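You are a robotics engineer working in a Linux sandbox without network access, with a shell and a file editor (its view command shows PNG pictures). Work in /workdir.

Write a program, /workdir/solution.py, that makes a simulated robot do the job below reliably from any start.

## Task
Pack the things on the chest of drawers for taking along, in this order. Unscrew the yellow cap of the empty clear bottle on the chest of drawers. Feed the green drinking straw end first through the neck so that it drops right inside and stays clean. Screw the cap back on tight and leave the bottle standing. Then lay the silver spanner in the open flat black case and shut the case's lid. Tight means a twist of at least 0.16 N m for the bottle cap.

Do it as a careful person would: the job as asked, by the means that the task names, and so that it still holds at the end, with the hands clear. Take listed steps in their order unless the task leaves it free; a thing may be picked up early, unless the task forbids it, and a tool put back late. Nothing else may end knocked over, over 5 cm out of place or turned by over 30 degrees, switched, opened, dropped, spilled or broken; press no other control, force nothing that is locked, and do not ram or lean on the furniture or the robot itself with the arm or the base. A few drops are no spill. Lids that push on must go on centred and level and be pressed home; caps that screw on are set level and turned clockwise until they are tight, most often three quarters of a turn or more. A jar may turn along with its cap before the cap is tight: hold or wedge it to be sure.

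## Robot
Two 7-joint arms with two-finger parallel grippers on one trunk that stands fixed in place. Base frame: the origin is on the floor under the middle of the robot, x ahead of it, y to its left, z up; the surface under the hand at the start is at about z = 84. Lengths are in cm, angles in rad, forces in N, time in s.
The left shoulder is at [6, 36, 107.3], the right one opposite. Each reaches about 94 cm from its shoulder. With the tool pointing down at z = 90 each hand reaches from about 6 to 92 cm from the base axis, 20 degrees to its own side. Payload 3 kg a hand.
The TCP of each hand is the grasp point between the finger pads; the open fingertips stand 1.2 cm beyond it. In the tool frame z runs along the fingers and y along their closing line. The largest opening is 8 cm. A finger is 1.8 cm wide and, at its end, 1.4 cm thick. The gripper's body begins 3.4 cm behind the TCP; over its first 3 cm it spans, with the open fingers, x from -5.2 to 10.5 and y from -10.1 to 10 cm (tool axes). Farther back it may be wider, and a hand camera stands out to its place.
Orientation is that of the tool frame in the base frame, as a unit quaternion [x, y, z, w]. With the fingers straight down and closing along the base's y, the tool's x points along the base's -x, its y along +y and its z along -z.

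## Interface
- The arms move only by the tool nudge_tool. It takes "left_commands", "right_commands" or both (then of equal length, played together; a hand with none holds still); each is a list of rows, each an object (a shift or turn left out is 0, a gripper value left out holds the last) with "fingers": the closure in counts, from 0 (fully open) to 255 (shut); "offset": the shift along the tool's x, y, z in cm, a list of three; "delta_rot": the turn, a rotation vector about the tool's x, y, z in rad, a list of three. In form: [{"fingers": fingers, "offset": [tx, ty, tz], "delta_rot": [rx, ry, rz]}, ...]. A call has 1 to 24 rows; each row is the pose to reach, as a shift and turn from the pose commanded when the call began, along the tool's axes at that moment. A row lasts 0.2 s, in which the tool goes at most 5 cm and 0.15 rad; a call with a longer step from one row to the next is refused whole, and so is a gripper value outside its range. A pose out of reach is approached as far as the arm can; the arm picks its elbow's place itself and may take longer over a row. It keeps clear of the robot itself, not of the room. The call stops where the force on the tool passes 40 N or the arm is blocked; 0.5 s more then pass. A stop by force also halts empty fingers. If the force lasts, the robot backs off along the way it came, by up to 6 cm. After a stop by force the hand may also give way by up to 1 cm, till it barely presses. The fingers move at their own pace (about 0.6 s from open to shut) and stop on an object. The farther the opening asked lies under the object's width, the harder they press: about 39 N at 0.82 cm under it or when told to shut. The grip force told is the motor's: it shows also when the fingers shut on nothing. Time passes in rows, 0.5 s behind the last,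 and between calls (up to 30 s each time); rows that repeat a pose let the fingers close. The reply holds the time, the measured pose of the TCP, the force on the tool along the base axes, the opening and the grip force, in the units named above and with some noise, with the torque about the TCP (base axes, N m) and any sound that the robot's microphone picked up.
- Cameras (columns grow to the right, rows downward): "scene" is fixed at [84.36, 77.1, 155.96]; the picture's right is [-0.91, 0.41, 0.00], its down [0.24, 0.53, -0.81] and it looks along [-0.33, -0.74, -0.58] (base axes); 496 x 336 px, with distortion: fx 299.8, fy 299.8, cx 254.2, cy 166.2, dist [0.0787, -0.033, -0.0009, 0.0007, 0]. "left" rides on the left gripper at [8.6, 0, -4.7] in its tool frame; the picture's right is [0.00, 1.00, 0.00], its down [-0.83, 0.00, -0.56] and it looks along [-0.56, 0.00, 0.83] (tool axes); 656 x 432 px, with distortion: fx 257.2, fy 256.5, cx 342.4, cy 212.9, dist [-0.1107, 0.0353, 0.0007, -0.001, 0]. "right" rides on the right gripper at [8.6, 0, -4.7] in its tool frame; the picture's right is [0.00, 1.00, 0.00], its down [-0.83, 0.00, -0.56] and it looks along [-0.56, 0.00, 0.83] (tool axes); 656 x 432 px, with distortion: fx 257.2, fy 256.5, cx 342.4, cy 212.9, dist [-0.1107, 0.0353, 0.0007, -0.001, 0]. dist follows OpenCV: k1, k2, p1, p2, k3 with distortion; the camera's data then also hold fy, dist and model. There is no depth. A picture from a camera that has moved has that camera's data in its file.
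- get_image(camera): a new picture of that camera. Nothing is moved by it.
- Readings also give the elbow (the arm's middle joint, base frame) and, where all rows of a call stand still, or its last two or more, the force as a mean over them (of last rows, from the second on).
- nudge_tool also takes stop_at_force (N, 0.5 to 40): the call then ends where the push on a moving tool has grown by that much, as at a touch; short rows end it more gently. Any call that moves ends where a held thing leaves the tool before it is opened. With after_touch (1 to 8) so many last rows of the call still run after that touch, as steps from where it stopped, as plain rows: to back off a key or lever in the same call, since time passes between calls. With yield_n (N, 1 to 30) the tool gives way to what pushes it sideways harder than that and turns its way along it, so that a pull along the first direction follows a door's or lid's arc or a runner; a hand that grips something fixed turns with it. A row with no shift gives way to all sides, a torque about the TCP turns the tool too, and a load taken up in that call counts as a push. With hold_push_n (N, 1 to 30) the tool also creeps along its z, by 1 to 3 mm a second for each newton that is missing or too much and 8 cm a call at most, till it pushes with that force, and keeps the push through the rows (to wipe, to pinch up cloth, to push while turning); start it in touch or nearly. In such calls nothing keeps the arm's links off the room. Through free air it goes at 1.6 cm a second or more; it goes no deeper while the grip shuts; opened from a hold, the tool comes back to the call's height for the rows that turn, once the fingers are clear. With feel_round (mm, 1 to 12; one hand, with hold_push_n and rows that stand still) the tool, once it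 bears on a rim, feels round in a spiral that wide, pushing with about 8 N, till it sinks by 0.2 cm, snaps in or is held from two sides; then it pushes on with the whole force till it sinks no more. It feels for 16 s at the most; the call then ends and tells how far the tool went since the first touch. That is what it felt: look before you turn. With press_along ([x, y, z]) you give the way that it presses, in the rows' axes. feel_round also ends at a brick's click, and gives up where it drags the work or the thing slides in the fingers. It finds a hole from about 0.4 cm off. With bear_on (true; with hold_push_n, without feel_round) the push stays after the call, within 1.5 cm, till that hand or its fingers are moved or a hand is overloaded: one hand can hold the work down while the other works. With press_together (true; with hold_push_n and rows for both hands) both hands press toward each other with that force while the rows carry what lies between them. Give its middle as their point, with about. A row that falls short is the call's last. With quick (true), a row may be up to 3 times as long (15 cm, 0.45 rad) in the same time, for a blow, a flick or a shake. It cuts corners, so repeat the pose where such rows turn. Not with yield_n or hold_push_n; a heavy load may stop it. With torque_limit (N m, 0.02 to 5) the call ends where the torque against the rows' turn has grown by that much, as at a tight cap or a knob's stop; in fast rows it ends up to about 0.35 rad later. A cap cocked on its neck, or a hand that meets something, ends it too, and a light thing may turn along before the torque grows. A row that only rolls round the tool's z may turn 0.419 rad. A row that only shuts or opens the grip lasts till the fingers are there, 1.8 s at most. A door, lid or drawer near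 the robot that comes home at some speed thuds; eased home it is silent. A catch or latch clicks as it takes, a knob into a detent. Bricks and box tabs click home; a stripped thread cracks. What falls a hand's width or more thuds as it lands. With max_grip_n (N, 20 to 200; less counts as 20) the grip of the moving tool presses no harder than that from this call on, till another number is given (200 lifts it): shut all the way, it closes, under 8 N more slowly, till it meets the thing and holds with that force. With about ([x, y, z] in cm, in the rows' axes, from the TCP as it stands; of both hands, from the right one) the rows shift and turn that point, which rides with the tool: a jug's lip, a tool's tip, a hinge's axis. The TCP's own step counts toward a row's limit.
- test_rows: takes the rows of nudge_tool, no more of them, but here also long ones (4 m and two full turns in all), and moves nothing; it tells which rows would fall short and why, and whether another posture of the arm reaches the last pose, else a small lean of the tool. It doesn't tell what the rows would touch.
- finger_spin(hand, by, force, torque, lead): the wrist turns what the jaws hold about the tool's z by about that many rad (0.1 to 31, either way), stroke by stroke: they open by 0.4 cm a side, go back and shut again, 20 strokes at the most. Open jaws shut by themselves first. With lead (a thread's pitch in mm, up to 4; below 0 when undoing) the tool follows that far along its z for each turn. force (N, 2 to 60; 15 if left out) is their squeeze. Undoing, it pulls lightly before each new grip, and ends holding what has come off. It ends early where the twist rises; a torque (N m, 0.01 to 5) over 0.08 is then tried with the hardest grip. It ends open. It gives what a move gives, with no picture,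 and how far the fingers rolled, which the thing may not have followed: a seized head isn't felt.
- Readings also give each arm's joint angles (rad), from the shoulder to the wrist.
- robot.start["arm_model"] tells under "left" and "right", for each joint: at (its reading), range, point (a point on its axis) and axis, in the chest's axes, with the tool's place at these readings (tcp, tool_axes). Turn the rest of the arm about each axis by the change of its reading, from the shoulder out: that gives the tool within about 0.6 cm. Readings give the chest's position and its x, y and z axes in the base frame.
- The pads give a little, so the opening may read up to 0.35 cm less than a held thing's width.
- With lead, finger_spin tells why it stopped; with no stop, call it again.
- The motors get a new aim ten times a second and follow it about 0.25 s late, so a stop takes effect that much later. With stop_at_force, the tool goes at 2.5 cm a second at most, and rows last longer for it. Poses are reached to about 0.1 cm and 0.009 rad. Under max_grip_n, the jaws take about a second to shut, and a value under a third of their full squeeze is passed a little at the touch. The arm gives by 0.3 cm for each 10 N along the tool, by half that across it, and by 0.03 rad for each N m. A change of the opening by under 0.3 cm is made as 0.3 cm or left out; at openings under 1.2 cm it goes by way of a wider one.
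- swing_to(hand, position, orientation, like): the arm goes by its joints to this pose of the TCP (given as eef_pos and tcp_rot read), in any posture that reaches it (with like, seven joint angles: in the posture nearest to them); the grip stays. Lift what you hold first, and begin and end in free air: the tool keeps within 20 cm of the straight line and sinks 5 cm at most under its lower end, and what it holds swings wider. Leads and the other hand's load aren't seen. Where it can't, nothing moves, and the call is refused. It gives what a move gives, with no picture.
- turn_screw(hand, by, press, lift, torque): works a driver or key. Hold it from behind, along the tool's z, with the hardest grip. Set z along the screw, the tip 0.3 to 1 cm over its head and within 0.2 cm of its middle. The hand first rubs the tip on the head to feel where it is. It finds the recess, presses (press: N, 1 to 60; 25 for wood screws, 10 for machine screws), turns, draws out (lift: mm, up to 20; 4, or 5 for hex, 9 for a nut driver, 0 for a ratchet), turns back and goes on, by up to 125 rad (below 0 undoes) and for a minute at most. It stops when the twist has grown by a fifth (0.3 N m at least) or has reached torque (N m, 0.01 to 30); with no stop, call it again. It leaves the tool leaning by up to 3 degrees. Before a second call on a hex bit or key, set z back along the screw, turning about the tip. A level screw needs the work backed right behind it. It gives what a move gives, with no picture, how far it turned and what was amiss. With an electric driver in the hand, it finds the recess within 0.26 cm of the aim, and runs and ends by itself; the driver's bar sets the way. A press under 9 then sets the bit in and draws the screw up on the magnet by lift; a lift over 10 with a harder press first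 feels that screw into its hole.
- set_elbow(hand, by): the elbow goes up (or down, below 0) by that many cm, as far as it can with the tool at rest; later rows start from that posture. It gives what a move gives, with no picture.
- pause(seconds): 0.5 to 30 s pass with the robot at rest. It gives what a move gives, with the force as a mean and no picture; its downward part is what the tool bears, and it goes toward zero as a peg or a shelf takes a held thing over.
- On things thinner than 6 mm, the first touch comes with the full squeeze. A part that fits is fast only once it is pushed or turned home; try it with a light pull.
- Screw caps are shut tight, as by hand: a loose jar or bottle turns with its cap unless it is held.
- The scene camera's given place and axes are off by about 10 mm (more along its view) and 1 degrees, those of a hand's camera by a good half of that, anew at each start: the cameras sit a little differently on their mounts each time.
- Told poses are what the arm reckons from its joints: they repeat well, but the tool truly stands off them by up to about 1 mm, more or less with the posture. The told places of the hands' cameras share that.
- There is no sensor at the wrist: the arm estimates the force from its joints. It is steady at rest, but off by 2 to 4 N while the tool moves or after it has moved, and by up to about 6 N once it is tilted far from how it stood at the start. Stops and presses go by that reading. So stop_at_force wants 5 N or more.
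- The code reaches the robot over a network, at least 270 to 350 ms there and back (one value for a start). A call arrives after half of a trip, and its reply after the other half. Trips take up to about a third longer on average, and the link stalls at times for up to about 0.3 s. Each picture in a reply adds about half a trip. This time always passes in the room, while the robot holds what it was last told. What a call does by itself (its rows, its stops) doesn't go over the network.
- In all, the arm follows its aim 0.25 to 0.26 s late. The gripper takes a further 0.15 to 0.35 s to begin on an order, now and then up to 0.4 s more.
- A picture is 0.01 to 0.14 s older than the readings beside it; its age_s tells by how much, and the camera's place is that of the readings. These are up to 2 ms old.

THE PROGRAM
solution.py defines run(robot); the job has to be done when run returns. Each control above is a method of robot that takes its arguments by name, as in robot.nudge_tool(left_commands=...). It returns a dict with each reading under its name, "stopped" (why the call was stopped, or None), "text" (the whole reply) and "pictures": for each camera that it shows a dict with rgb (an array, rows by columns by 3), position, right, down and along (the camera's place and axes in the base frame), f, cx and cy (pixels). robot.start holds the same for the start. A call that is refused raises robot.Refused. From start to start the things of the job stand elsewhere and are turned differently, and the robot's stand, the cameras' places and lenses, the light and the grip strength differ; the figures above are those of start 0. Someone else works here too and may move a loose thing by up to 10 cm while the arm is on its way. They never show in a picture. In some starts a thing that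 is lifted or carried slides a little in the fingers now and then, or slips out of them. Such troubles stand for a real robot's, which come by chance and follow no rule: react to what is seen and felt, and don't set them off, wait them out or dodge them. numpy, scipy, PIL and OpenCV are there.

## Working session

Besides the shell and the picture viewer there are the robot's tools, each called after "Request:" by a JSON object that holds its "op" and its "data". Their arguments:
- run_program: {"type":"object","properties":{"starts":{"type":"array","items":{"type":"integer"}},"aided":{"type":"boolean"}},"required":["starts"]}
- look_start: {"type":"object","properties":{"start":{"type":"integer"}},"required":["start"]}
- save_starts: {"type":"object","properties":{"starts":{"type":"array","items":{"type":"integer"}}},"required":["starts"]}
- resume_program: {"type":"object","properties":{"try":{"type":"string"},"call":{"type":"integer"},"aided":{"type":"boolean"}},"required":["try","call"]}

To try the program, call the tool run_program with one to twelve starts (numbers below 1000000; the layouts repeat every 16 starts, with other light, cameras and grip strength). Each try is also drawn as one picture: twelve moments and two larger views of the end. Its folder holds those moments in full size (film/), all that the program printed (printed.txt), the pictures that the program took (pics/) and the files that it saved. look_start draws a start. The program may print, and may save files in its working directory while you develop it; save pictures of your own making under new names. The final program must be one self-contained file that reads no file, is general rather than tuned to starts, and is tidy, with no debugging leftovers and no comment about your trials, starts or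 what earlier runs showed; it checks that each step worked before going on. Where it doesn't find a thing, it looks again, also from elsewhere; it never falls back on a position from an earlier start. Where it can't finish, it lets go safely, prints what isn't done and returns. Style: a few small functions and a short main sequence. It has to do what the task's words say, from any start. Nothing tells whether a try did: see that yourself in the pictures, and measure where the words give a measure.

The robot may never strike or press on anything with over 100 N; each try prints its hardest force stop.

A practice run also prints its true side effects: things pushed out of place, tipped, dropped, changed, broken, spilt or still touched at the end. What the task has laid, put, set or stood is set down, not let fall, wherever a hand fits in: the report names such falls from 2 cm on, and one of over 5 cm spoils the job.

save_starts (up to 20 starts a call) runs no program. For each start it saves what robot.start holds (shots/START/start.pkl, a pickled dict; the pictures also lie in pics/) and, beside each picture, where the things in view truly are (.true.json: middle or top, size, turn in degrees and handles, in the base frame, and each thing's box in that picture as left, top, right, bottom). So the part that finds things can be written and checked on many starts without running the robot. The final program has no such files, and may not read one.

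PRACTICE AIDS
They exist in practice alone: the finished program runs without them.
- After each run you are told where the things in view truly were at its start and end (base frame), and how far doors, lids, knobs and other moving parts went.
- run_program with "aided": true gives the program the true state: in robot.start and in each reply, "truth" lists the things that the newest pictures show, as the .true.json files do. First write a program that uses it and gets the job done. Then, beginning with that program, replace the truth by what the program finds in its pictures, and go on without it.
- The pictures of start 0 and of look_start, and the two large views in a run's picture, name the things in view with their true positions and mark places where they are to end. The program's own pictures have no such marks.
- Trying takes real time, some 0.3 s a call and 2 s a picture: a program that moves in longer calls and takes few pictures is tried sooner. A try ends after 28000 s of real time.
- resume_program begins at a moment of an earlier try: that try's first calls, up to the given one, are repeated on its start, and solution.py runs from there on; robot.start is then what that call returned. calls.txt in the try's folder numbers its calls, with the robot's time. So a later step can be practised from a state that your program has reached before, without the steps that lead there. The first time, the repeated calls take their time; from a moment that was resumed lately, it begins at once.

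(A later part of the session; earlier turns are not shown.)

Request:
{"op": "run_program", "data": {"starts": [151,152,153,154,155,156,157,158,159,160,161,162]}}

```text
start 151: the program ran to its end; ended at 467 s after 209 calls; force stops 0; side effects: none; picture: runs/066_start151/film.png
truly, at the start (base frame, cm): empty bottle middle [62.5, 58.1, 95.2], turned 162.0 degrees; drinking straw middle [35.0, 69.7, 84.3], turned 180.0 degrees; spare bottle top [62.5, 58.1, 84.4], turned 162.0 degrees; spanner middle [33.2, 38.8, 84.3], turned 118.0 degrees; tool case top [55.4, 34.4, 84.4], turned -82.0 degrees; tool case lid middle [65.6, 35.9, 92.8], turned to 115.0 degrees (shut 0.0, open 115.0); bottle cap middle [62.5, 58.1, 106.0], turned 162.0 degrees; desk fan vanes middle [46.4, 83.3, 110.5], turned to 0.0 degrees (shut 0.0, open 180.0)
truly, at the end (base frame, cm): empty bottle middle [61.5, 57.1, 95.2], turned 166.0 degrees; drinking straw middle [61.8, 57.4, 95.1], turned 118.0 degrees; spare bottle top [61.5, 57.1, 84.4], turned 166.0 degrees; tool case lid middle [55.2, 35.0, 88.6], turned to -0.0 degrees (shut 0.0, open 115.0); tool case middle [55.2, 35.0, 85.7], turned -79.0 degrees; bottle cap middle [61.5, 57.1, 106.0], turned -137.0 degrees; top chest drawer middle [39.5, 60.0, 71.4], slid to 0.0 (shut 0.0, open 34.3); desk fan vanes middle [46.4, 83.3, 110.5], turned to 0.0 degrees (shut 0.0, open 180.0); desk fan plug middle [68.7, 66.0, 104.0], turned -90.0 degrees; desk fan cord middle [66.1, 72.3, 87.8]
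truly, parts that move: tool case lid turns from 0 (shut) to 115 (open) degrees: 115 at the start, -0 to 115 on the way, -0 at the end; desk fan vanes turns from 0 (shut) to 180 (open) degrees: 0 at the start, 0 to 0 on the way, 0 at the end; desk fan speed dial turns from 0 (shut) to 120 (open) degrees: 0 at the start, 0 to 0 on the way, 0 at the end; top chest drawer slides from 0 (shut) to 343 (open) mm: 0 at the start, 0 to 0 on the way, 0 at the end; second chest drawer slides from 0 (shut) to 343 (open) mm: 0 at the start, 0 to 0 on the way, 0 at the end
Done.

start 152: the program ran to its end; ended at 391 s after 177 calls; force stops 0; side effects: none; picture: runs/066_start152/film.png
truly, at the start (base frame, cm): empty bottle middle [85.2, -3.5, 95.2], turned 158.0 degrees; drinking straw middle [77.6, 21.0, 84.3], turned 135.0 degrees; spare bottle top [85.2, -3.5, 84.4], turned 158.0 degrees; spanner middle [57.1, 4.9, 84.3], turned -87.0 degrees; tool case top [65.7, -16.2, 84.4], turned -24.0 degrees; tool case lid middle [69.9, -6.8, 92.8], turned to 115.0 degrees (shut 0.0, open 115.0)
truly, at the end (base frame, cm): empty bottle middle [85.3, -3.4, 95.2], turned 158.0 degrees; drinking straw middle [85.5, -3.6, 95.1], turned 117.0 degrees; spare bottle top [85.3, -3.4, 84.4], turned 158.0 degrees; tool case lid middle [65.8, -16.5, 88.6], turned to -0.0 degrees (shut 0.0, open 115.0); tool case middle [65.8, -16.5, 85.7], turned -23.0 degrees; bottle cap middle [85.3, -3.4, 106.0], turned -37.0 degrees; desk fan plug middle [98.8, -5.5, 104.0], turned -135.0 degrees
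truly, parts that move: tool case lid turns from 0 (shut) to 115 (open) degrees: 115 at the start, -0 to 115 on the way, -0 at the end; desk fan vanes turns from 0 (shut) to 180 (open) degrees: 0 at the start, 0 to 0 on the way, 0 at the end; top chest drawer slides from 0 (shut) to 343 (open) mm: 0 at the start, 0 to 0 on the way, 0 at the end; desk fan speed dial turns from 0 (shut) to 120 (open) degrees: 0 at the start, 0 to 0 on the way, 0 at the end; second chest drawer slides from 0 (shut) to 343 (open) mm: 0 at the start, 0 to 0 on the way, 0 at the end
Done.

start 153: the program ran to its end; ended at 426 s after 197 calls; force stops 0; side effects: none; picture: runs/066_start153/film.png
truly, at the start (base frame, cm): empty bottle middle [74.0, -1.5, 95.2], turned -146.0 degrees; drinking straw middle [77.6, 21.0, 84.3], turned 135.0 degrees; spare bottle top [74.0, -1.5, 84.4], turned -146.0 degrees; spanner middle [56.8, -9.6, 84.3], turned -129.0 degrees; tool case top [67.0, -17.5, 84.4], turned -140.0 degrees; tool case lid middle [73.7, -25.4, 92.8], turned to 115.0 degrees (shut 0.0, open 115.0); bottle cap middle [74.0, -1.5, 106.0], turned -146.0 degrees
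truly, at the end (base frame, cm): empty bottle middle [73.7, -1.6, 95.2], turned -146.0 degrees; drinking straw middle [73.4, -1.9, 95.1], turned 172.0 degrees; spare bottle top [73.7, -1.6, 84.4], turned -146.0 degrees; spanner middle [65.4, -15.9, 84.7], turned -137.0 degrees; tool case top [67.1, -17.2, 84.4], turned -140.0 degrees; tool case lid middle [67.0, -17.2, 88.6], turned to -0.0 degrees (shut 0.0, open 115.0); tool case middle [67.1, -17.2, 85.7], turned -140.0 degrees; bottle cap middle [73.7, -1.6, 106.0], turned 50.0 degrees; desk fan plug middle [98.8, -5.5, 104.0], turned -135.0 degrees; top chest drawer middle [73.9, 11.0, 71.4], slid to 0.0 (shut 0.0, open 34.3); desk fan cord middle [101.4, 0.9, 87.8]
truly, parts that move: tool case lid turns from 0 (shut) to 115 (open) degrees: 115 at the start, -0 to 115 on the way, -0 at the end; desk fan vanes turns from 0 (shut) to 180 (open) degrees: 0 at the start, 0 to 0 on the way, 0 at the end; top chest drawer slides from 0 (shut) to 343 (open) mm: 0 at the start, 0 to 0 on the way, 0 at the end; desk fan speed dial turns from 0 (shut) to 120 (open) degrees: 0 at the start, 0 to 0 on the way, 0 at the end; second chest drawer slides from 0 (shut) to 343 (open) mm: 0 at the start, 0 to 0 on the way, 0 at the end
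Done.

start 154: the program ran to its end; ended at 398 s after 183 calls; force stops 0; side effects: none; picture: runs/066_start154/film.png
truly, at the start (base frame, cm): empty bottle middle [63.6, 7.8, 95.2], turned -29.0 degrees; drinking straw middle [81.1, 17.5, 84.3], turned 135.0 degrees; spare bottle top [63.6, 7.8, 84.4], turned -29.0 degrees; spanner middle [75.4, -3.1, 84.3], turned -35.0 degrees; tool case top [69.6, -19.0, 84.4], turned -86.0 degrees; tool case lid middle [80.0, -18.2, 92.8], turned to 115.0 degrees (shut 0.0, open 115.0); bottle cap middle [63.6, 7.8, 106.0], turned -29.0 degrees
truly, at the end (base frame, cm): empty bottle middle [63.9, 8.1, 95.2], turned -23.0 degrees; drinking straw middle [63.9, 8.7, 95.1], turned 165.0 degrees; spare bottle top [63.9, 8.1, 84.4], turned -23.0 degrees; spanner middle [68.1, -19.0, 84.7], turned -73.0 degrees; tool case top [69.7, -19.0, 84.4], turned -85.0 degrees; tool case lid middle [69.6, -19.0, 88.6], turned to -0.0 degrees (shut 0.0, open 115.0); tool case middle [69.7, -19.0, 85.7], turned -85.0 degrees; bottle cap middle [63.9, 8.1, 106.0], turned 169.0 degrees; desk fan plug middle [102.3, -9.0, 104.0], turned -135.0 degrees; top chest drawer middle [77.4, 7.4, 71.4], slid to 0.0 (shut 0.0, open 34.3)
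truly, parts that move: tool case lid turns from 0 (shut) to 115 (open) degrees: 115 at the start, -0 to 115 on the way, -0 at the end; desk fan vanes turns from 0 (shut) to 180 (open) degrees: 0 at the start, 0 to 0 on the way, 0 at the end; top chest drawer slides from 0 (shut) to 343 (open) mm: 0 at the start, 0 to 0 on the way, 0 at the end; desk fan speed dial turns from 0 (shut) to 120 (open) degrees: 0 at the start, 0 to 0 on the way, 0 at the end; second chest drawer slides from 0 (shut) to 343 (open) mm: 0 at the start, 0 to 0 on the way, 0 at the end
Done.

start 155: the program ran to its end; ended at 379 s after 181 calls; force stops 0; side effects: none; picture: runs/066_start155/film.png
truly, at the start (base frame, cm): empty bottle middle [63.2, 9.5, 95.2], turned 119.0 degrees; drinking straw middle [77.6, 21.0, 84.3], turned 135.0 degrees; spare bottle top [63.2, 9.5, 84.4], turned 119.0 degrees; spanner middle [46.0, -6.4, 84.3], turned 61.0 degrees; tool case top [71.9, -13.6, 84.4], turned 91.0 degrees; tool case lid middle [61.6, -13.8, 92.8], turned to 115.0 degrees (shut 0.0, open 115.0); bottle cap middle [63.2, 9.5, 106.0], turned 119.0 degrees
truly, at the end (base frame, cm): empty bottle middle [63.1, 9.6, 95.2], turned 111.0 degrees; drinking straw middle [62.8, 9.6, 95.1], turned 112.0 degrees; spare bottle top [63.1, 9.6, 84.4], turned 111.0 degrees; spanner middle [72.3, -13.4, 84.7], turned 91.0 degrees; tool case top [72.0, -13.6, 84.4], turned 91.0 degrees; tool case lid middle [72.0, -13.6, 88.6], turned to -0.0 degrees (shut 0.0, open 115.0); tool case middle [72.0, -13.6, 85.7], turned 91.0 degrees; desk fan plug middle [98.8, -5.5, 104.0], turned -135.0 degrees; bottle cap middle [63.1, 9.6, 106.0], turned 117.0 degrees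; desk fan cord middle [101.4, 0.9, 87.8]; top chest drawer middle [73.9, 11.0, 71.4], slid to 0.0 (shut 0.0, open 34.3); desk fan middle [98.7, 20.2, 103.9], turned -125.0 degrees; desk fan vanes middle [95.3, 22.6, 110.5], turned to 0.0 degrees (shut 0.0, open 180.0); desk fan speed dial middle [92.9, 24.2, 88.7], turned to 0.0 degrees (shut 0.0, open 120.0)
truly, parts that move: tool case lid turns from 0 (shut) to 115 (open) degrees: 115 at the start, -0 to 115 on the way, -0 at the end; desk fan vanes turns from 0 (shut) to 180 (open) degrees: 0 at the start, 0 to 0 on the way, 0 at the end; top chest drawer slides from 0 (shut) to 343 (open) mm: 0 at the start, 0 to 0 on the way, 0 at the end; desk fan speed dial turns from 0 (shut) to 120 (open) degrees: 0 at the start, 0 to 0 on the way, 0 at the end; second chest drawer slides from 0 (shut) to 343 (open) mm: 0 at the start, 0 to 0 on the way, 0 at the end
Done.

start 156: the program ran to its end; ended at 380 s after 173 calls; force stops 0; side effects: none; picture: runs/066_start156/film.png
truly, at the start (base frame, cm): empty bottle middle [73.4, -1.7, 95.2], turned -28.0 degrees; drinking straw middle [81.1, 17.5, 84.3], turned 135.0 degrees; spare bottle top [73.4, -1.7, 84.4], turned -28.0 degrees; spanner middle [55.4, -6.2, 84.3], turned 14.0 degrees; tool case top [65.8, -14.8, 84.4], turned -135.0 degrees; tool case lid middle [73.1, -22.2, 92.8], turned to 115.0 degrees (shut 0.0, open 115.0); bottle cap middle [73.4, -1.7, 106.0], turned -28.0 degrees
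truly, at the end (base frame, cm): empty bottle middle [73.3, -1.6, 95.2], turned -32.0 degrees; drinking straw middle [73.6, -1.3, 95.1], turned 125.0 degrees; spare bottle top [73.3, -1.6, 84.4], turned -32.0 degrees; spanner middle [65.1, -16.3, 84.7], turned 46.0 degrees; tool case top [65.8, -14.8, 84.4], turned -135.0 degrees; tool case lid middle [65.7, -14.7, 88.6], turned to -0.0 degrees (shut 0.0, open 115.0); bottle cap middle [73.3, -1.6, 106.0], turned 119.0 degrees; tool case middle [65.8, -14.8, 85.7], turned -135.0 degrees; desk fan plug middle [102.3, -9.0, 104.0], turned -135.0 degrees
truly, parts that move: tool case lid turns from 0 (shut) to 115 (open) degrees: 115 at the start, -0 to 115 on the way, -0 at the end; desk fan vanes turns from 0 (shut) to 180 (open) degrees: 0 at the start, 0 to 0 on the way, 0 at the end; top chest drawer slides from 0 (shut) to 343 (open) mm: 0 at the start, 0 to 0 on the way, 0 at the end; desk fan speed dial turns from 0 (shut) to 120 (open) degrees: 0 at the start, 0 to 0 on the way, 0 at the end; second chest drawer slides from 0 (shut) to 343 (open) mm: 0 at the start, 0 to 0 on the way, 0 at the end
Done.

start 157: the program ran to its end; ended at 439 s after 202 calls; force stops 0; side effects: none; picture: runs/066_start157/film.png
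truly, at the start (base frame, cm): empty bottle middle [82.0, -7.1, 95.2], turned -55.0 degrees; drinking straw middle [81.1, 17.5, 84.3], turned 135.0 degrees; spare bottle top [82.0, -7.1, 84.4], turned -55.0 degrees; spanner middle [65.3, -3.9, 84.3], turned -74.0 degrees; tool case top [63.3, -25.5, 84.4], turned 155.0 degrees; tool case lid middle [59.0, -34.9, 92.8], turned to 115.0 degrees (shut 0.0, open 115.0); bottle cap middle [82.0, -7.1, 106.0], turned -55.0 degrees
truly, at the end (base frame, cm): empty bottle middle [82.0, -7.0, 95.2], turned -51.0 degrees; drinking straw middle [82.0, -7.0, 95.1], turned 125.0 degrees; spare bottle top [82.0, -7.0, 84.4], turned -51.0 degrees; tool case top [63.4, -25.5, 84.4], turned 155.0 degrees; tool case lid middle [63.4, -25.4, 88.6], turned to -0.0 degrees (shut 0.0, open 115.0); tool case middle [63.4, -25.5, 85.7], turned 155.0 degrees; bottle cap middle [82.0, -7.0, 106.0], turned -6.0 degrees; desk fan plug middle [102.3, -9.0, 104.0], turned -135.0 degrees; top chest drawer middle [77.4, 7.4, 71.4], slid to 0.0 (shut 0.0, open 34.3)
truly, parts that move: tool case lid turns from 0 (shut) to 115 (open) degrees: 115 at the start, -0 to 115 on the way, -0 at the end; desk fan vanes turns from 0 (shut) to 180 (open) degrees: 0 at the start, 0 to 0 on the way, 0 at the end; top chest drawer slides from 0 (shut) to 343 (open) mm: 0 at the start, 0 to 0 on the way, 0 at the end; desk fan speed dial turns from 0 (shut) to 120 (open) degrees: 0 at the start, 0 to 0 on the way, 0 at the end; second chest drawer slides from 0 (shut) to 343 (open) mm: 0 at the start, 0 to 0 on the way, 0 at the end
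lay_spanner: the spanner has moved
Done.

start 158: the program ran to its end; ended at 397 s after 180 calls; force stops 0; side effects: none; picture: runs/066_start158/film.png
truly, at the start (base frame, cm): empty bottle middle [81.1, 12.0, 95.2], turned -22.0 degrees; drinking straw middle [77.6, 28.1, 84.3], turned 135.0 degrees; spare bottle top [81.1, 12.0, 84.4], turned -22.0 degrees; spanner middle [59.9, 16.3, 84.3], turned -88.0 degrees; tool case top [68.9, -4.0, 84.4], turned 166.0 degrees; tool case lid middle [66.4, -14.0, 92.8], turned to 115.0 degrees (shut 0.0, open 115.0)
truly, at the end (base frame, cm): empty bottle middle [81.3, 12.1, 95.2], turned -19.0 degrees; drinking straw middle [81.3, 12.3, 95.1], turned 169.0 degrees; spare bottle top [81.3, 12.1, 84.4], turned -19.0 degrees; tool case top [68.9, -3.8, 84.4], turned 166.0 degrees; tool case lid middle [68.9, -3.8, 88.6], turned to -0.0 degrees (shut 0.0, open 115.0); bottle cap middle [81.3, 12.1, 106.0], turned 166.0 degrees; tool case middle [68.9, -3.8, 85.7], turned 166.0 degrees; desk fan plug middle [98.8, 1.6, 104.0], turned -135.0 degrees; desk fan cord middle [101.4, 7.9, 87.8]; top chest drawer middle [73.9, 18.0, 71.4], slid to 0.0 (shut 0.0, open 34.3); desk fan vanes middle [95.3, 29.7, 110.5], turned to 0.0 degrees (shut 0.0, open 180.0); desk fan middle [98.7, 27.3, 103.9], turned -125.0 degrees; desk fan speed dial middle [92.9, 31.3, 88.7], turned to 0.0 degrees (shut 0.0, open 120.0)
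truly, parts that move: tool case lid turns from 0 (shut) to 115 (open) degrees: 115 at the start, -0 to 115 on the way, -0 at the end; desk fan vanes turns from 0 (shut) to 180 (open) degrees: 0 at the start, 0 to 0 on the way, 0 at the end; top chest drawer slides from 0 (shut) to 343 (open) mm: 0 at the start, 0 to 0 on the way, 0 at the end; desk fan speed dial turns from 0 (shut) to 120 (open) degrees: 0 at the start, 0 to 0 on the way, 0 at the end; second chest drawer slides from 0 (shut) to 343 (open) mm: 0 at the start, 0 to 0 on the way, 0 at the end
Done.

start 159: the program ran to its end; ended at 396 s after 182 calls; force stops 0; side effects: none; picture: runs/066_start159/film.png
truly, at the start (base frame, cm): empty bottle middle [70.4, 9.8, 95.2], turned 35.0 degrees; drinking straw middle [74.0, 24.5, 84.3], turned 135.0 degrees; spare bottle top [70.4, 9.8, 84.4], turned 35.0 degrees; spanner middle [43.6, 4.7, 84.3], turned -104.0 degrees; tool case top [57.1, -15.1, 84.4], turned 122.0 degrees; tool case lid middle [48.4, -20.6, 92.8], turned to 115.0 degrees (shut 0.0, open 115.0); bottle cap middle [70.4, 9.8, 106.0], turned 35.0 degrees
truly, at the end (base frame, cm): empty bottle middle [70.5, 10.1, 95.2], turned 36.0 degrees; drinking straw middle [70.8, 10.1, 95.1], turned 165.0 degrees; spare bottle top [70.5, 10.1, 84.4], turned 36.0 degrees; tool case top [57.2, -15.1, 84.4], turned 122.0 degrees; tool case lid middle [57.2, -15.1, 88.6], turned to -0.0 degrees (shut 0.0, open 115.0); tool case middle [57.2, -15.1, 85.7], turned 122.0 degrees; bottle cap middle [70.5, 10.1, 106.0], turned -142.0 degrees; desk fan plug middle [95.3, -1.9, 104.0], turned -135.0 degrees; desk fan cord middle [97.8, 4.4, 87.8]
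truly, parts that move: tool case lid turns from 0 (shut) to 115 (open) degrees: 115 at the start, -0 to 115 on the way, -0 at the end; desk fan vanes turns from 0 (shut) to 180 (open) degrees: 0 at the start, 0 to 0 on the way, 0 at the end; top chest drawer slides from 0 (shut) to 343 (open) mm: 0 at the start, 0 to 0 on the way, 0 at the end; desk fan speed dial turns from 0 (shut) to 120 (open) degrees: 0 at the start, 0 to 0 on the way, 0 at the end; second chest drawer slides from 0 (shut) to 343 (open) mm: 0 at the start, 0 to 0 on the way, 0 at the end
Done.

start 160: the program ran to its end; ended at 390 s after 167 calls; force stops 0; side effects: none; picture: runs/066_start160/film.png
truly, at the start (base frame, cm): empty bottle middle [65.0, 5.4, 95.2], turned 145.0 degrees; drinking straw middle [74.0, 24.5, 84.3], turned 135.0 degrees; spare bottle top [65.0, 5.4, 84.4], turned 145.0 degrees; spanner middle [58.5, 18.2, 84.3], turned 62.0 degrees; tool case top [56.5, -10.4, 84.4], turned -119.0 degrees; tool case lid middle [65.6, -15.4, 92.8], turned to 115.0 degrees (shut 0.0, open 115.0); bottle cap middle [65.0, 5.4, 106.0], turned 145.0 degrees; desk fan vanes middle [91.7, 26.1, 110.5], turned to 0.0 degrees (shut 0.0, open 180.0)
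truly, at the end (base frame, cm): empty bottle middle [65.0, 5.8, 95.2], turned 147.0 degrees; drinking straw middle [64.9, 5.7, 95.1], turned 174.0 degrees; spare bottle top [65.0, 5.8, 84.4], turned 147.0 degrees; tool case top [56.4, -10.3, 84.4], turned -119.0 degrees; tool case lid middle [56.3, -10.3, 88.6], turned to -0.0 degrees (shut 0.0, open 115.0); tool case middle [56.4, -10.3, 85.7], turned -119.0 degrees; bottle cap middle [65.0, 5.8, 106.0], turned -65.0 degrees; top chest drawer middle [70.3, 14.5, 71.4], slid to 0.0 (shut 0.0, open 34.3); desk fan plug middle [95.3, -1.9, 104.0], turned -135.0 degrees
truly, parts that move: tool case lid turns from 0 (shut) to 115 (open) degrees: 115 at the start, -0 to 115 on the way, -0 at the end; desk fan vanes turns from 0 (shut) to 180 (open) degrees: 0 at the start, 0 to 0 on the way, 0 at the end; top chest drawer slides from 0 (shut) to 343 (open) mm: 0 at the start, 0 to 0 on the way, 0 at the end; desk fan speed dial turns from 0 (shut) to 120 (open) degrees: 0 at the start, 0 to 0 on the way, 0 at the end; second chest drawer slides from 0 (shut) to 343 (open) mm: 0 at the start, 0 to 0 on the way, 0 at the end
lay_spanner: the spanner has moved
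Done.

start 161: the program ran to its end; ended at 394 s after 176 calls; force stops 0; side effects: none; picture: runs/066_start161/film.png
truly, at the start (base frame, cm): empty bottle middle [83.2, -7.7, 95.2], turned -27.0 degrees; drinking straw middle [77.6, 21.0, 84.3], turned 135.0 degrees; spare bottle top [83.2, -7.7, 84.4], turned -27.0 degrees; spanner middle [41.7, -4.8, 84.3], turned -120.0 degrees; tool case top [58.3, -17.0, 84.4], turned -40.0 degrees; tool case lid middle [65.0, -9.1, 92.8], turned to 115.0 degrees (shut 0.0, open 115.0); bottle cap middle [83.2, -7.7, 106.0], turned -27.0 degrees
truly, at the end (base frame, cm): empty bottle middle [83.4, -7.9, 95.2], turned -39.0 degrees; drinking straw middle [83.5, -7.6, 95.1], turned 120.0 degrees; spare bottle top [83.4, -7.9, 84.4], turned -39.0 degrees; spanner middle [57.5, -18.1, 84.7], turned 141.0 degrees; tool case lid middle [58.3, -17.1, 88.6], turned to -0.0 degrees (shut 0.0, open 115.0); tool case middle [58.4, -17.0, 85.7], turned -40.0 degrees; bottle cap middle [83.4, -7.9, 106.0], turned -20.0 degrees
truly, parts that move: tool case lid turns from 0 (shut) to 115 (open) degrees: 115 at the start, -0 to 115 on the way, -0 at the end; desk fan vanes turns from 0 (shut) to 180 (open) degrees: 0 at the start, 0 to 0 on the way, 0 at the end; top chest drawer slides from 0 (shut) to 343 (open) mm: 0 at the start, 0 to 0 on the way, 0 at the end; desk fan speed dial turns from 0 (shut) to 120 (open) degrees: 0 at the start, 0 to 0 on the way, 0 at the end; second chest drawer slides from 0 (shut) to 343 (open) mm: 0 at the start, 0 to 0 on the way, 0 at the end
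Done.

start 162: the program ran to its end; ended at 379 s after 168 calls; force stops 0; side effects: none; picture: runs/066_start162/film.png
truly, at the start (base frame, cm): empty bottle middle [74.8, -8.8, 95.2], turned 48.0 degrees; drinking straw middle [81.1, 17.5, 84.3], turned 135.0 degrees; spare bottle top [74.8, -8.8, 84.4], turned 48.0 degrees; spanner middle [56.7, -1.0, 84.3], turned 127.0 degrees; tool case top [62.8, -23.9, 84.4], turned 147.0 degrees; tool case lid middle [57.2, -32.6, 92.8], turned to 115.0 degrees (shut 0.0, open 115.0); bottle cap middle [74.8, -8.8, 106.0], turned 48.0 degrees
truly, at the end (base frame, cm): empty bottle middle [74.6, -8.5, 95.2], turned 47.0 degrees; drinking straw middle [74.5, -8.3, 95.1], turned 168.0 degrees; spare bottle top [74.6, -8.5, 84.4], turned 47.0 degrees; tool case top [62.8, -23.9, 84.4], turned 147.0 degrees; tool case lid middle [62.8, -23.9, 88.6], turned to -0.0 degrees (shut 0.0, open 115.0); bottle cap middle [74.6, -8.5, 106.0], turned -102.0 degrees; tool case middle [62.8, -23.9, 85.7], turned 147.0 degrees; desk fan plug middle [102.3, -9.0, 104.0], turned -135.0 degrees; top chest drawer middle [77.4, 7.4, 71.4], slid to 0.0 (shut 0.0, open 34.3)
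truly, parts that move: tool case lid turns from 0 (shut) to 115 (open) degrees: 115 at the start, -0 to 115 on the way, -0 at the end; desk fan vanes turns from 0 (shut) to 180 (open) degrees: 0 at the start, 0 to 0 on the way, 0 at the end; top chest drawer slides from 0 (shut) to 343 (open) mm: 0 at the start, 0 to 0 on the way, 0 at the end; desk fan speed dial turns from 0 (shut) to 120 (open) degrees: 0 at the start, 0 to 0 on the way, 0 at the end; second chest drawer slides from 0 (shut) to 343 (open) mm: 0 at the start, 0 to 0 on the way, 0 at the end
Done.
```

```bash
cd /workdir; ls; ls runs | tail -15; wc -l solution.py; cat dev/ends.py; md5sum solution.py
```

```text
dev
pics
runs
shots
solution.py
src
start0
065_start149
065_start150
065_start97
066_start151
066_start152
066_start153
066_start154
066_start155
066_start156
066_start157
066_start158
066_start159
066_start160
066_start161
066_start162
1799 solution.py
import sys, glob
from PIL import Image, ImageDraw
runs = sorted(glob.glob('/workdir/runs/' + sys.argv[1] + '*'))
W, H = 420, 276
sheet = Image.new('RGB', (4 * W, H * ((len(runs) + 3) // 4)))
for i, r in enumerate(runs):
    im = Image.open(r + '/film.png').convert('RGB').crop((655, 600, 1265, 1000)).resize((W, H))
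    im = im.point(lambda v: int(255 * (v / 255) ** .7))
    ImageDraw.Draw(im).text((4, 4), r.split('_')[-1], fill=(255, 255, 0))
    sheet.paste(im, (i % 4 * W, i // 4 * H))
sheet.save('/workdir/dev/s.png')
e04f4ac7126461b976735039dd0be513  solution.py
```

```bash
cd /workdir; python3 dev/ends.py 066; ls runs/066_start151 runs/066_start151/pics | head -120; cat runs/066_start151/printed.txt
```

```text
runs/066_start151:
calls.txt
film
film.png
pics
printed.txt
solution.py

runs/066_start151/pics:
000_left.json
000_left.png
000_right.json
000_right.png
000_scene.json
000_scene.png
001_left.json
001_left.png
002_right.json
002_right.png
003_scene.json
003_scene.png
006_right.json
006_right.png
011_right.json
011_right.png
014_right.json
014_right.png
017_right.json
017_right.png
019_right.json
019_right.png
022_right.json
022_right.png
027_left.json
027_left.png
030_left.json
030_left.png
032_left.json
032_left.png
035_left.json
035_left.png
037_left.json
037_left.png
040_left.json
040_left.png
046_left.json
046_left.png
049_left.json
049_left.png
060_left.json
060_left.png
064_left.json
064_left.png
066_left.json
066_left.png
075_right.json
075_right.png
077_right.json
077_right.png
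083_right.json
083_right.png
086_left.json
086_left.png
087_right.json
087_right.png
095_left.json
095_left.png
097_left.json
097_left.png
101_left.json
101_left.png
106_left.json
106_left.png
107_right.json
107_right.png
109_left.json
109_left.png
110_right.json
110_right.png
116_left.json
116_left.png
117_right.json
117_right.png
123_left.json
123_left.png
125_left.json
125_left.png
130_right.json
130_right.png
133_right.json
133_right.png
142_right.json
142_right.png
143_left.json
143_left.png
150_left.json
150_left.png
152_left.json
152_left.png
161_left.json
161_left.png
167_right.json
167_right.png
170_right.json
170_right.png
172_right.json
172_right.png
180_right.json
180_right.png
182_right.json
182_right.png
188_right.json
188_right.png
191_right.json
191_right.png
194_right.json
194_right.png
197_right.json
197_right.png
204_left.json
Done.
```

View /workdir/dev/s.png

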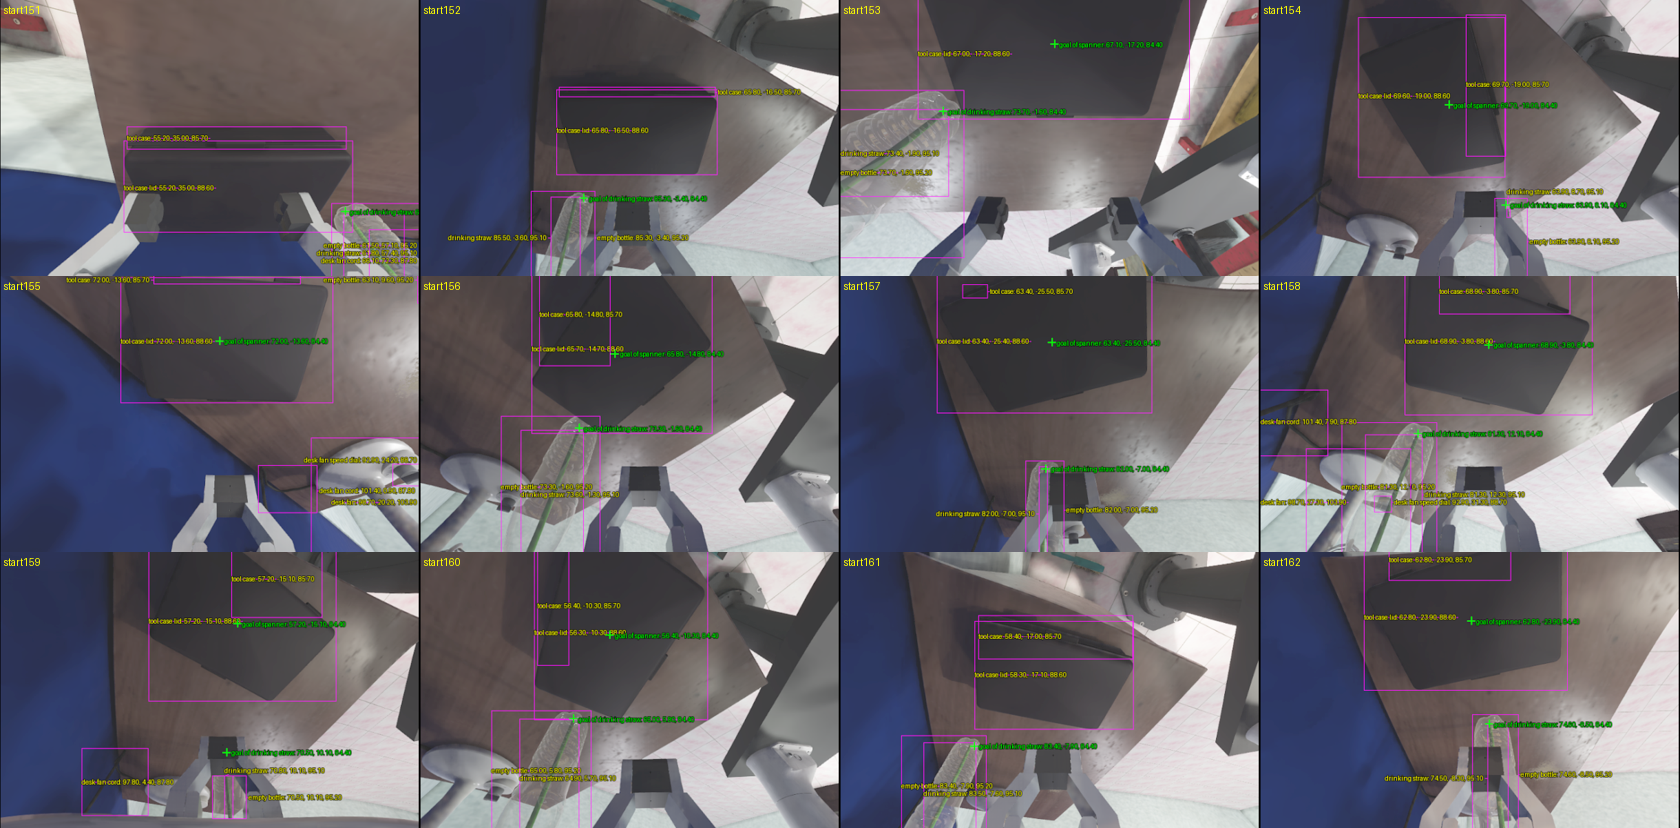

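```bash
cd /workdir; grep -n "^def \|^class " solution.py | tail -60; tail -30 runs/066_start151/calls.txt; ls runs/066_start151/pics | tail -20
```

```text
1075:def feed_pose(tip, direction, heading, height):
1081:def feed_ways(tip=(-19, 0, 1), direction=(-1, 0, 0), headings=HEADINGS):
1088:def lay_ways(lean, along):
1100:def spanner_ways(cell, lean, skew):
1122:def lid_ways(angle):
1139:def slide_ways(distance):
1149:def press_ways():
1157:def choose(cell, arm, options, alone=False):
1163:def within_reach(cell, options, room=0.):
1168:def free_arm(cell, options):
1177:def check_way(cell, way, name):
1184:def approach(cell, arm, options):
1205:def free_room(cell, spots, *skip):
1212:def stretch(arm, spots):
1217:def between_jaws(arm, place):
1223:def put_down(cell, arm):
1241:def free_track(cell, spot):
1258:def carry_bottle(cell, spot):
1282:def bottle_spots(cell, doable):
1292:def move_bottle(cell, doable):
1296:def bottle_workable(cell, room=.2):
1305:def make_workable(cell):
1320:def put_bottle_back(cell):
1328:def moved_back(case, distance):
1332:def slide_case(cell, distance):
1345:def case_can_slide(cell, distance):
1353:def case_shift(cell, doable):
1362:def make_room(cell, doable):
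1373:def put_case_back(cell):
1383:def hold_bottle(cell):
1397:def spin(cell, by, force, **options):
1408:def take_cap(arm):
1413:def twist_off(cell):
1422:def look_at_bottle(cell, arm):
1426:def find_cap(cell, arm):
1437:def cap_reachable(cell):
1441:def pick_cap(cell):
1459:def turn_cap_over(cell):
1484:def unscrew_cap(cell):
1494:def seat_cap(cell, above):
1505:def screw_cap_on(cell):
1532:def take_rod(cell, arm, name, length, radius):
1541:def pick_straw(cell):
1551:def sight_straw(arm, own, side):
1579:def watch_neck(cell):
1590:def straw_is_in(cell, views):
1599:def find_straw(cell, arm, views=()):
1612:def feed_straw(cell):
1644:def spanner_plan(skew, cell):
1650:def pick_spanner(cell):
1668:def spanner_is_in(cell):
1672:def lay_spanner(cell):
1692:def look_at_lid(cell, arm):
1703:def lower_lid(cell):
1723:def latch_lid(cell):
1738:def clear_hands(cell):
1753:def recover(cell):
1771:def give_up(cell):
1777:def attempt(cell, step, between=recover):
1790:def run(robot):
180 413.4 s nudge_tool
181 416.4 s swing_to
182 416.7 s get_image
183 419.4 s swing_to
184 419.7 s get_image
185 422.7 s swing_to
186 423.0 s get_image
187 427.0 s swing_to
188 429.9 s swing_to
189 432.0 s swing_to
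190 434.9 s swing_to
191 436.4 s nudge_tool
192 436.7 s get_image
193 438.9 s nudge_tool
194 439.2 s get_image
195 440.8 s nudge_tool
196 443.5 s nudge_tool
197 444.5 s nudge_tool
198 447.4 s nudge_tool
199 448.4 s nudge_tool
200 452.3 s nudge_tool
201 454.4 s nudge_tool
202 455.9 s swing_to
203 457.5 s nudge_tool
204 457.9 s get_image
205 459.7 s nudge_tool
206 460.0 s get_image
207 464.6 s nudge_tool
208 466.4 s nudge_tool
209 466.7 s get_image
204_left.json
204_left.png
206_left.json
206_left.png
212_left.json
212_left.png
214_left.json
214_left.png
217_left.json
217_left.png
223_right.json
223_right.png
225_right.json
225_right.png
236_right.json
236_right.png
238_right.json
238_right.png
241_right.json
241_right.png
```

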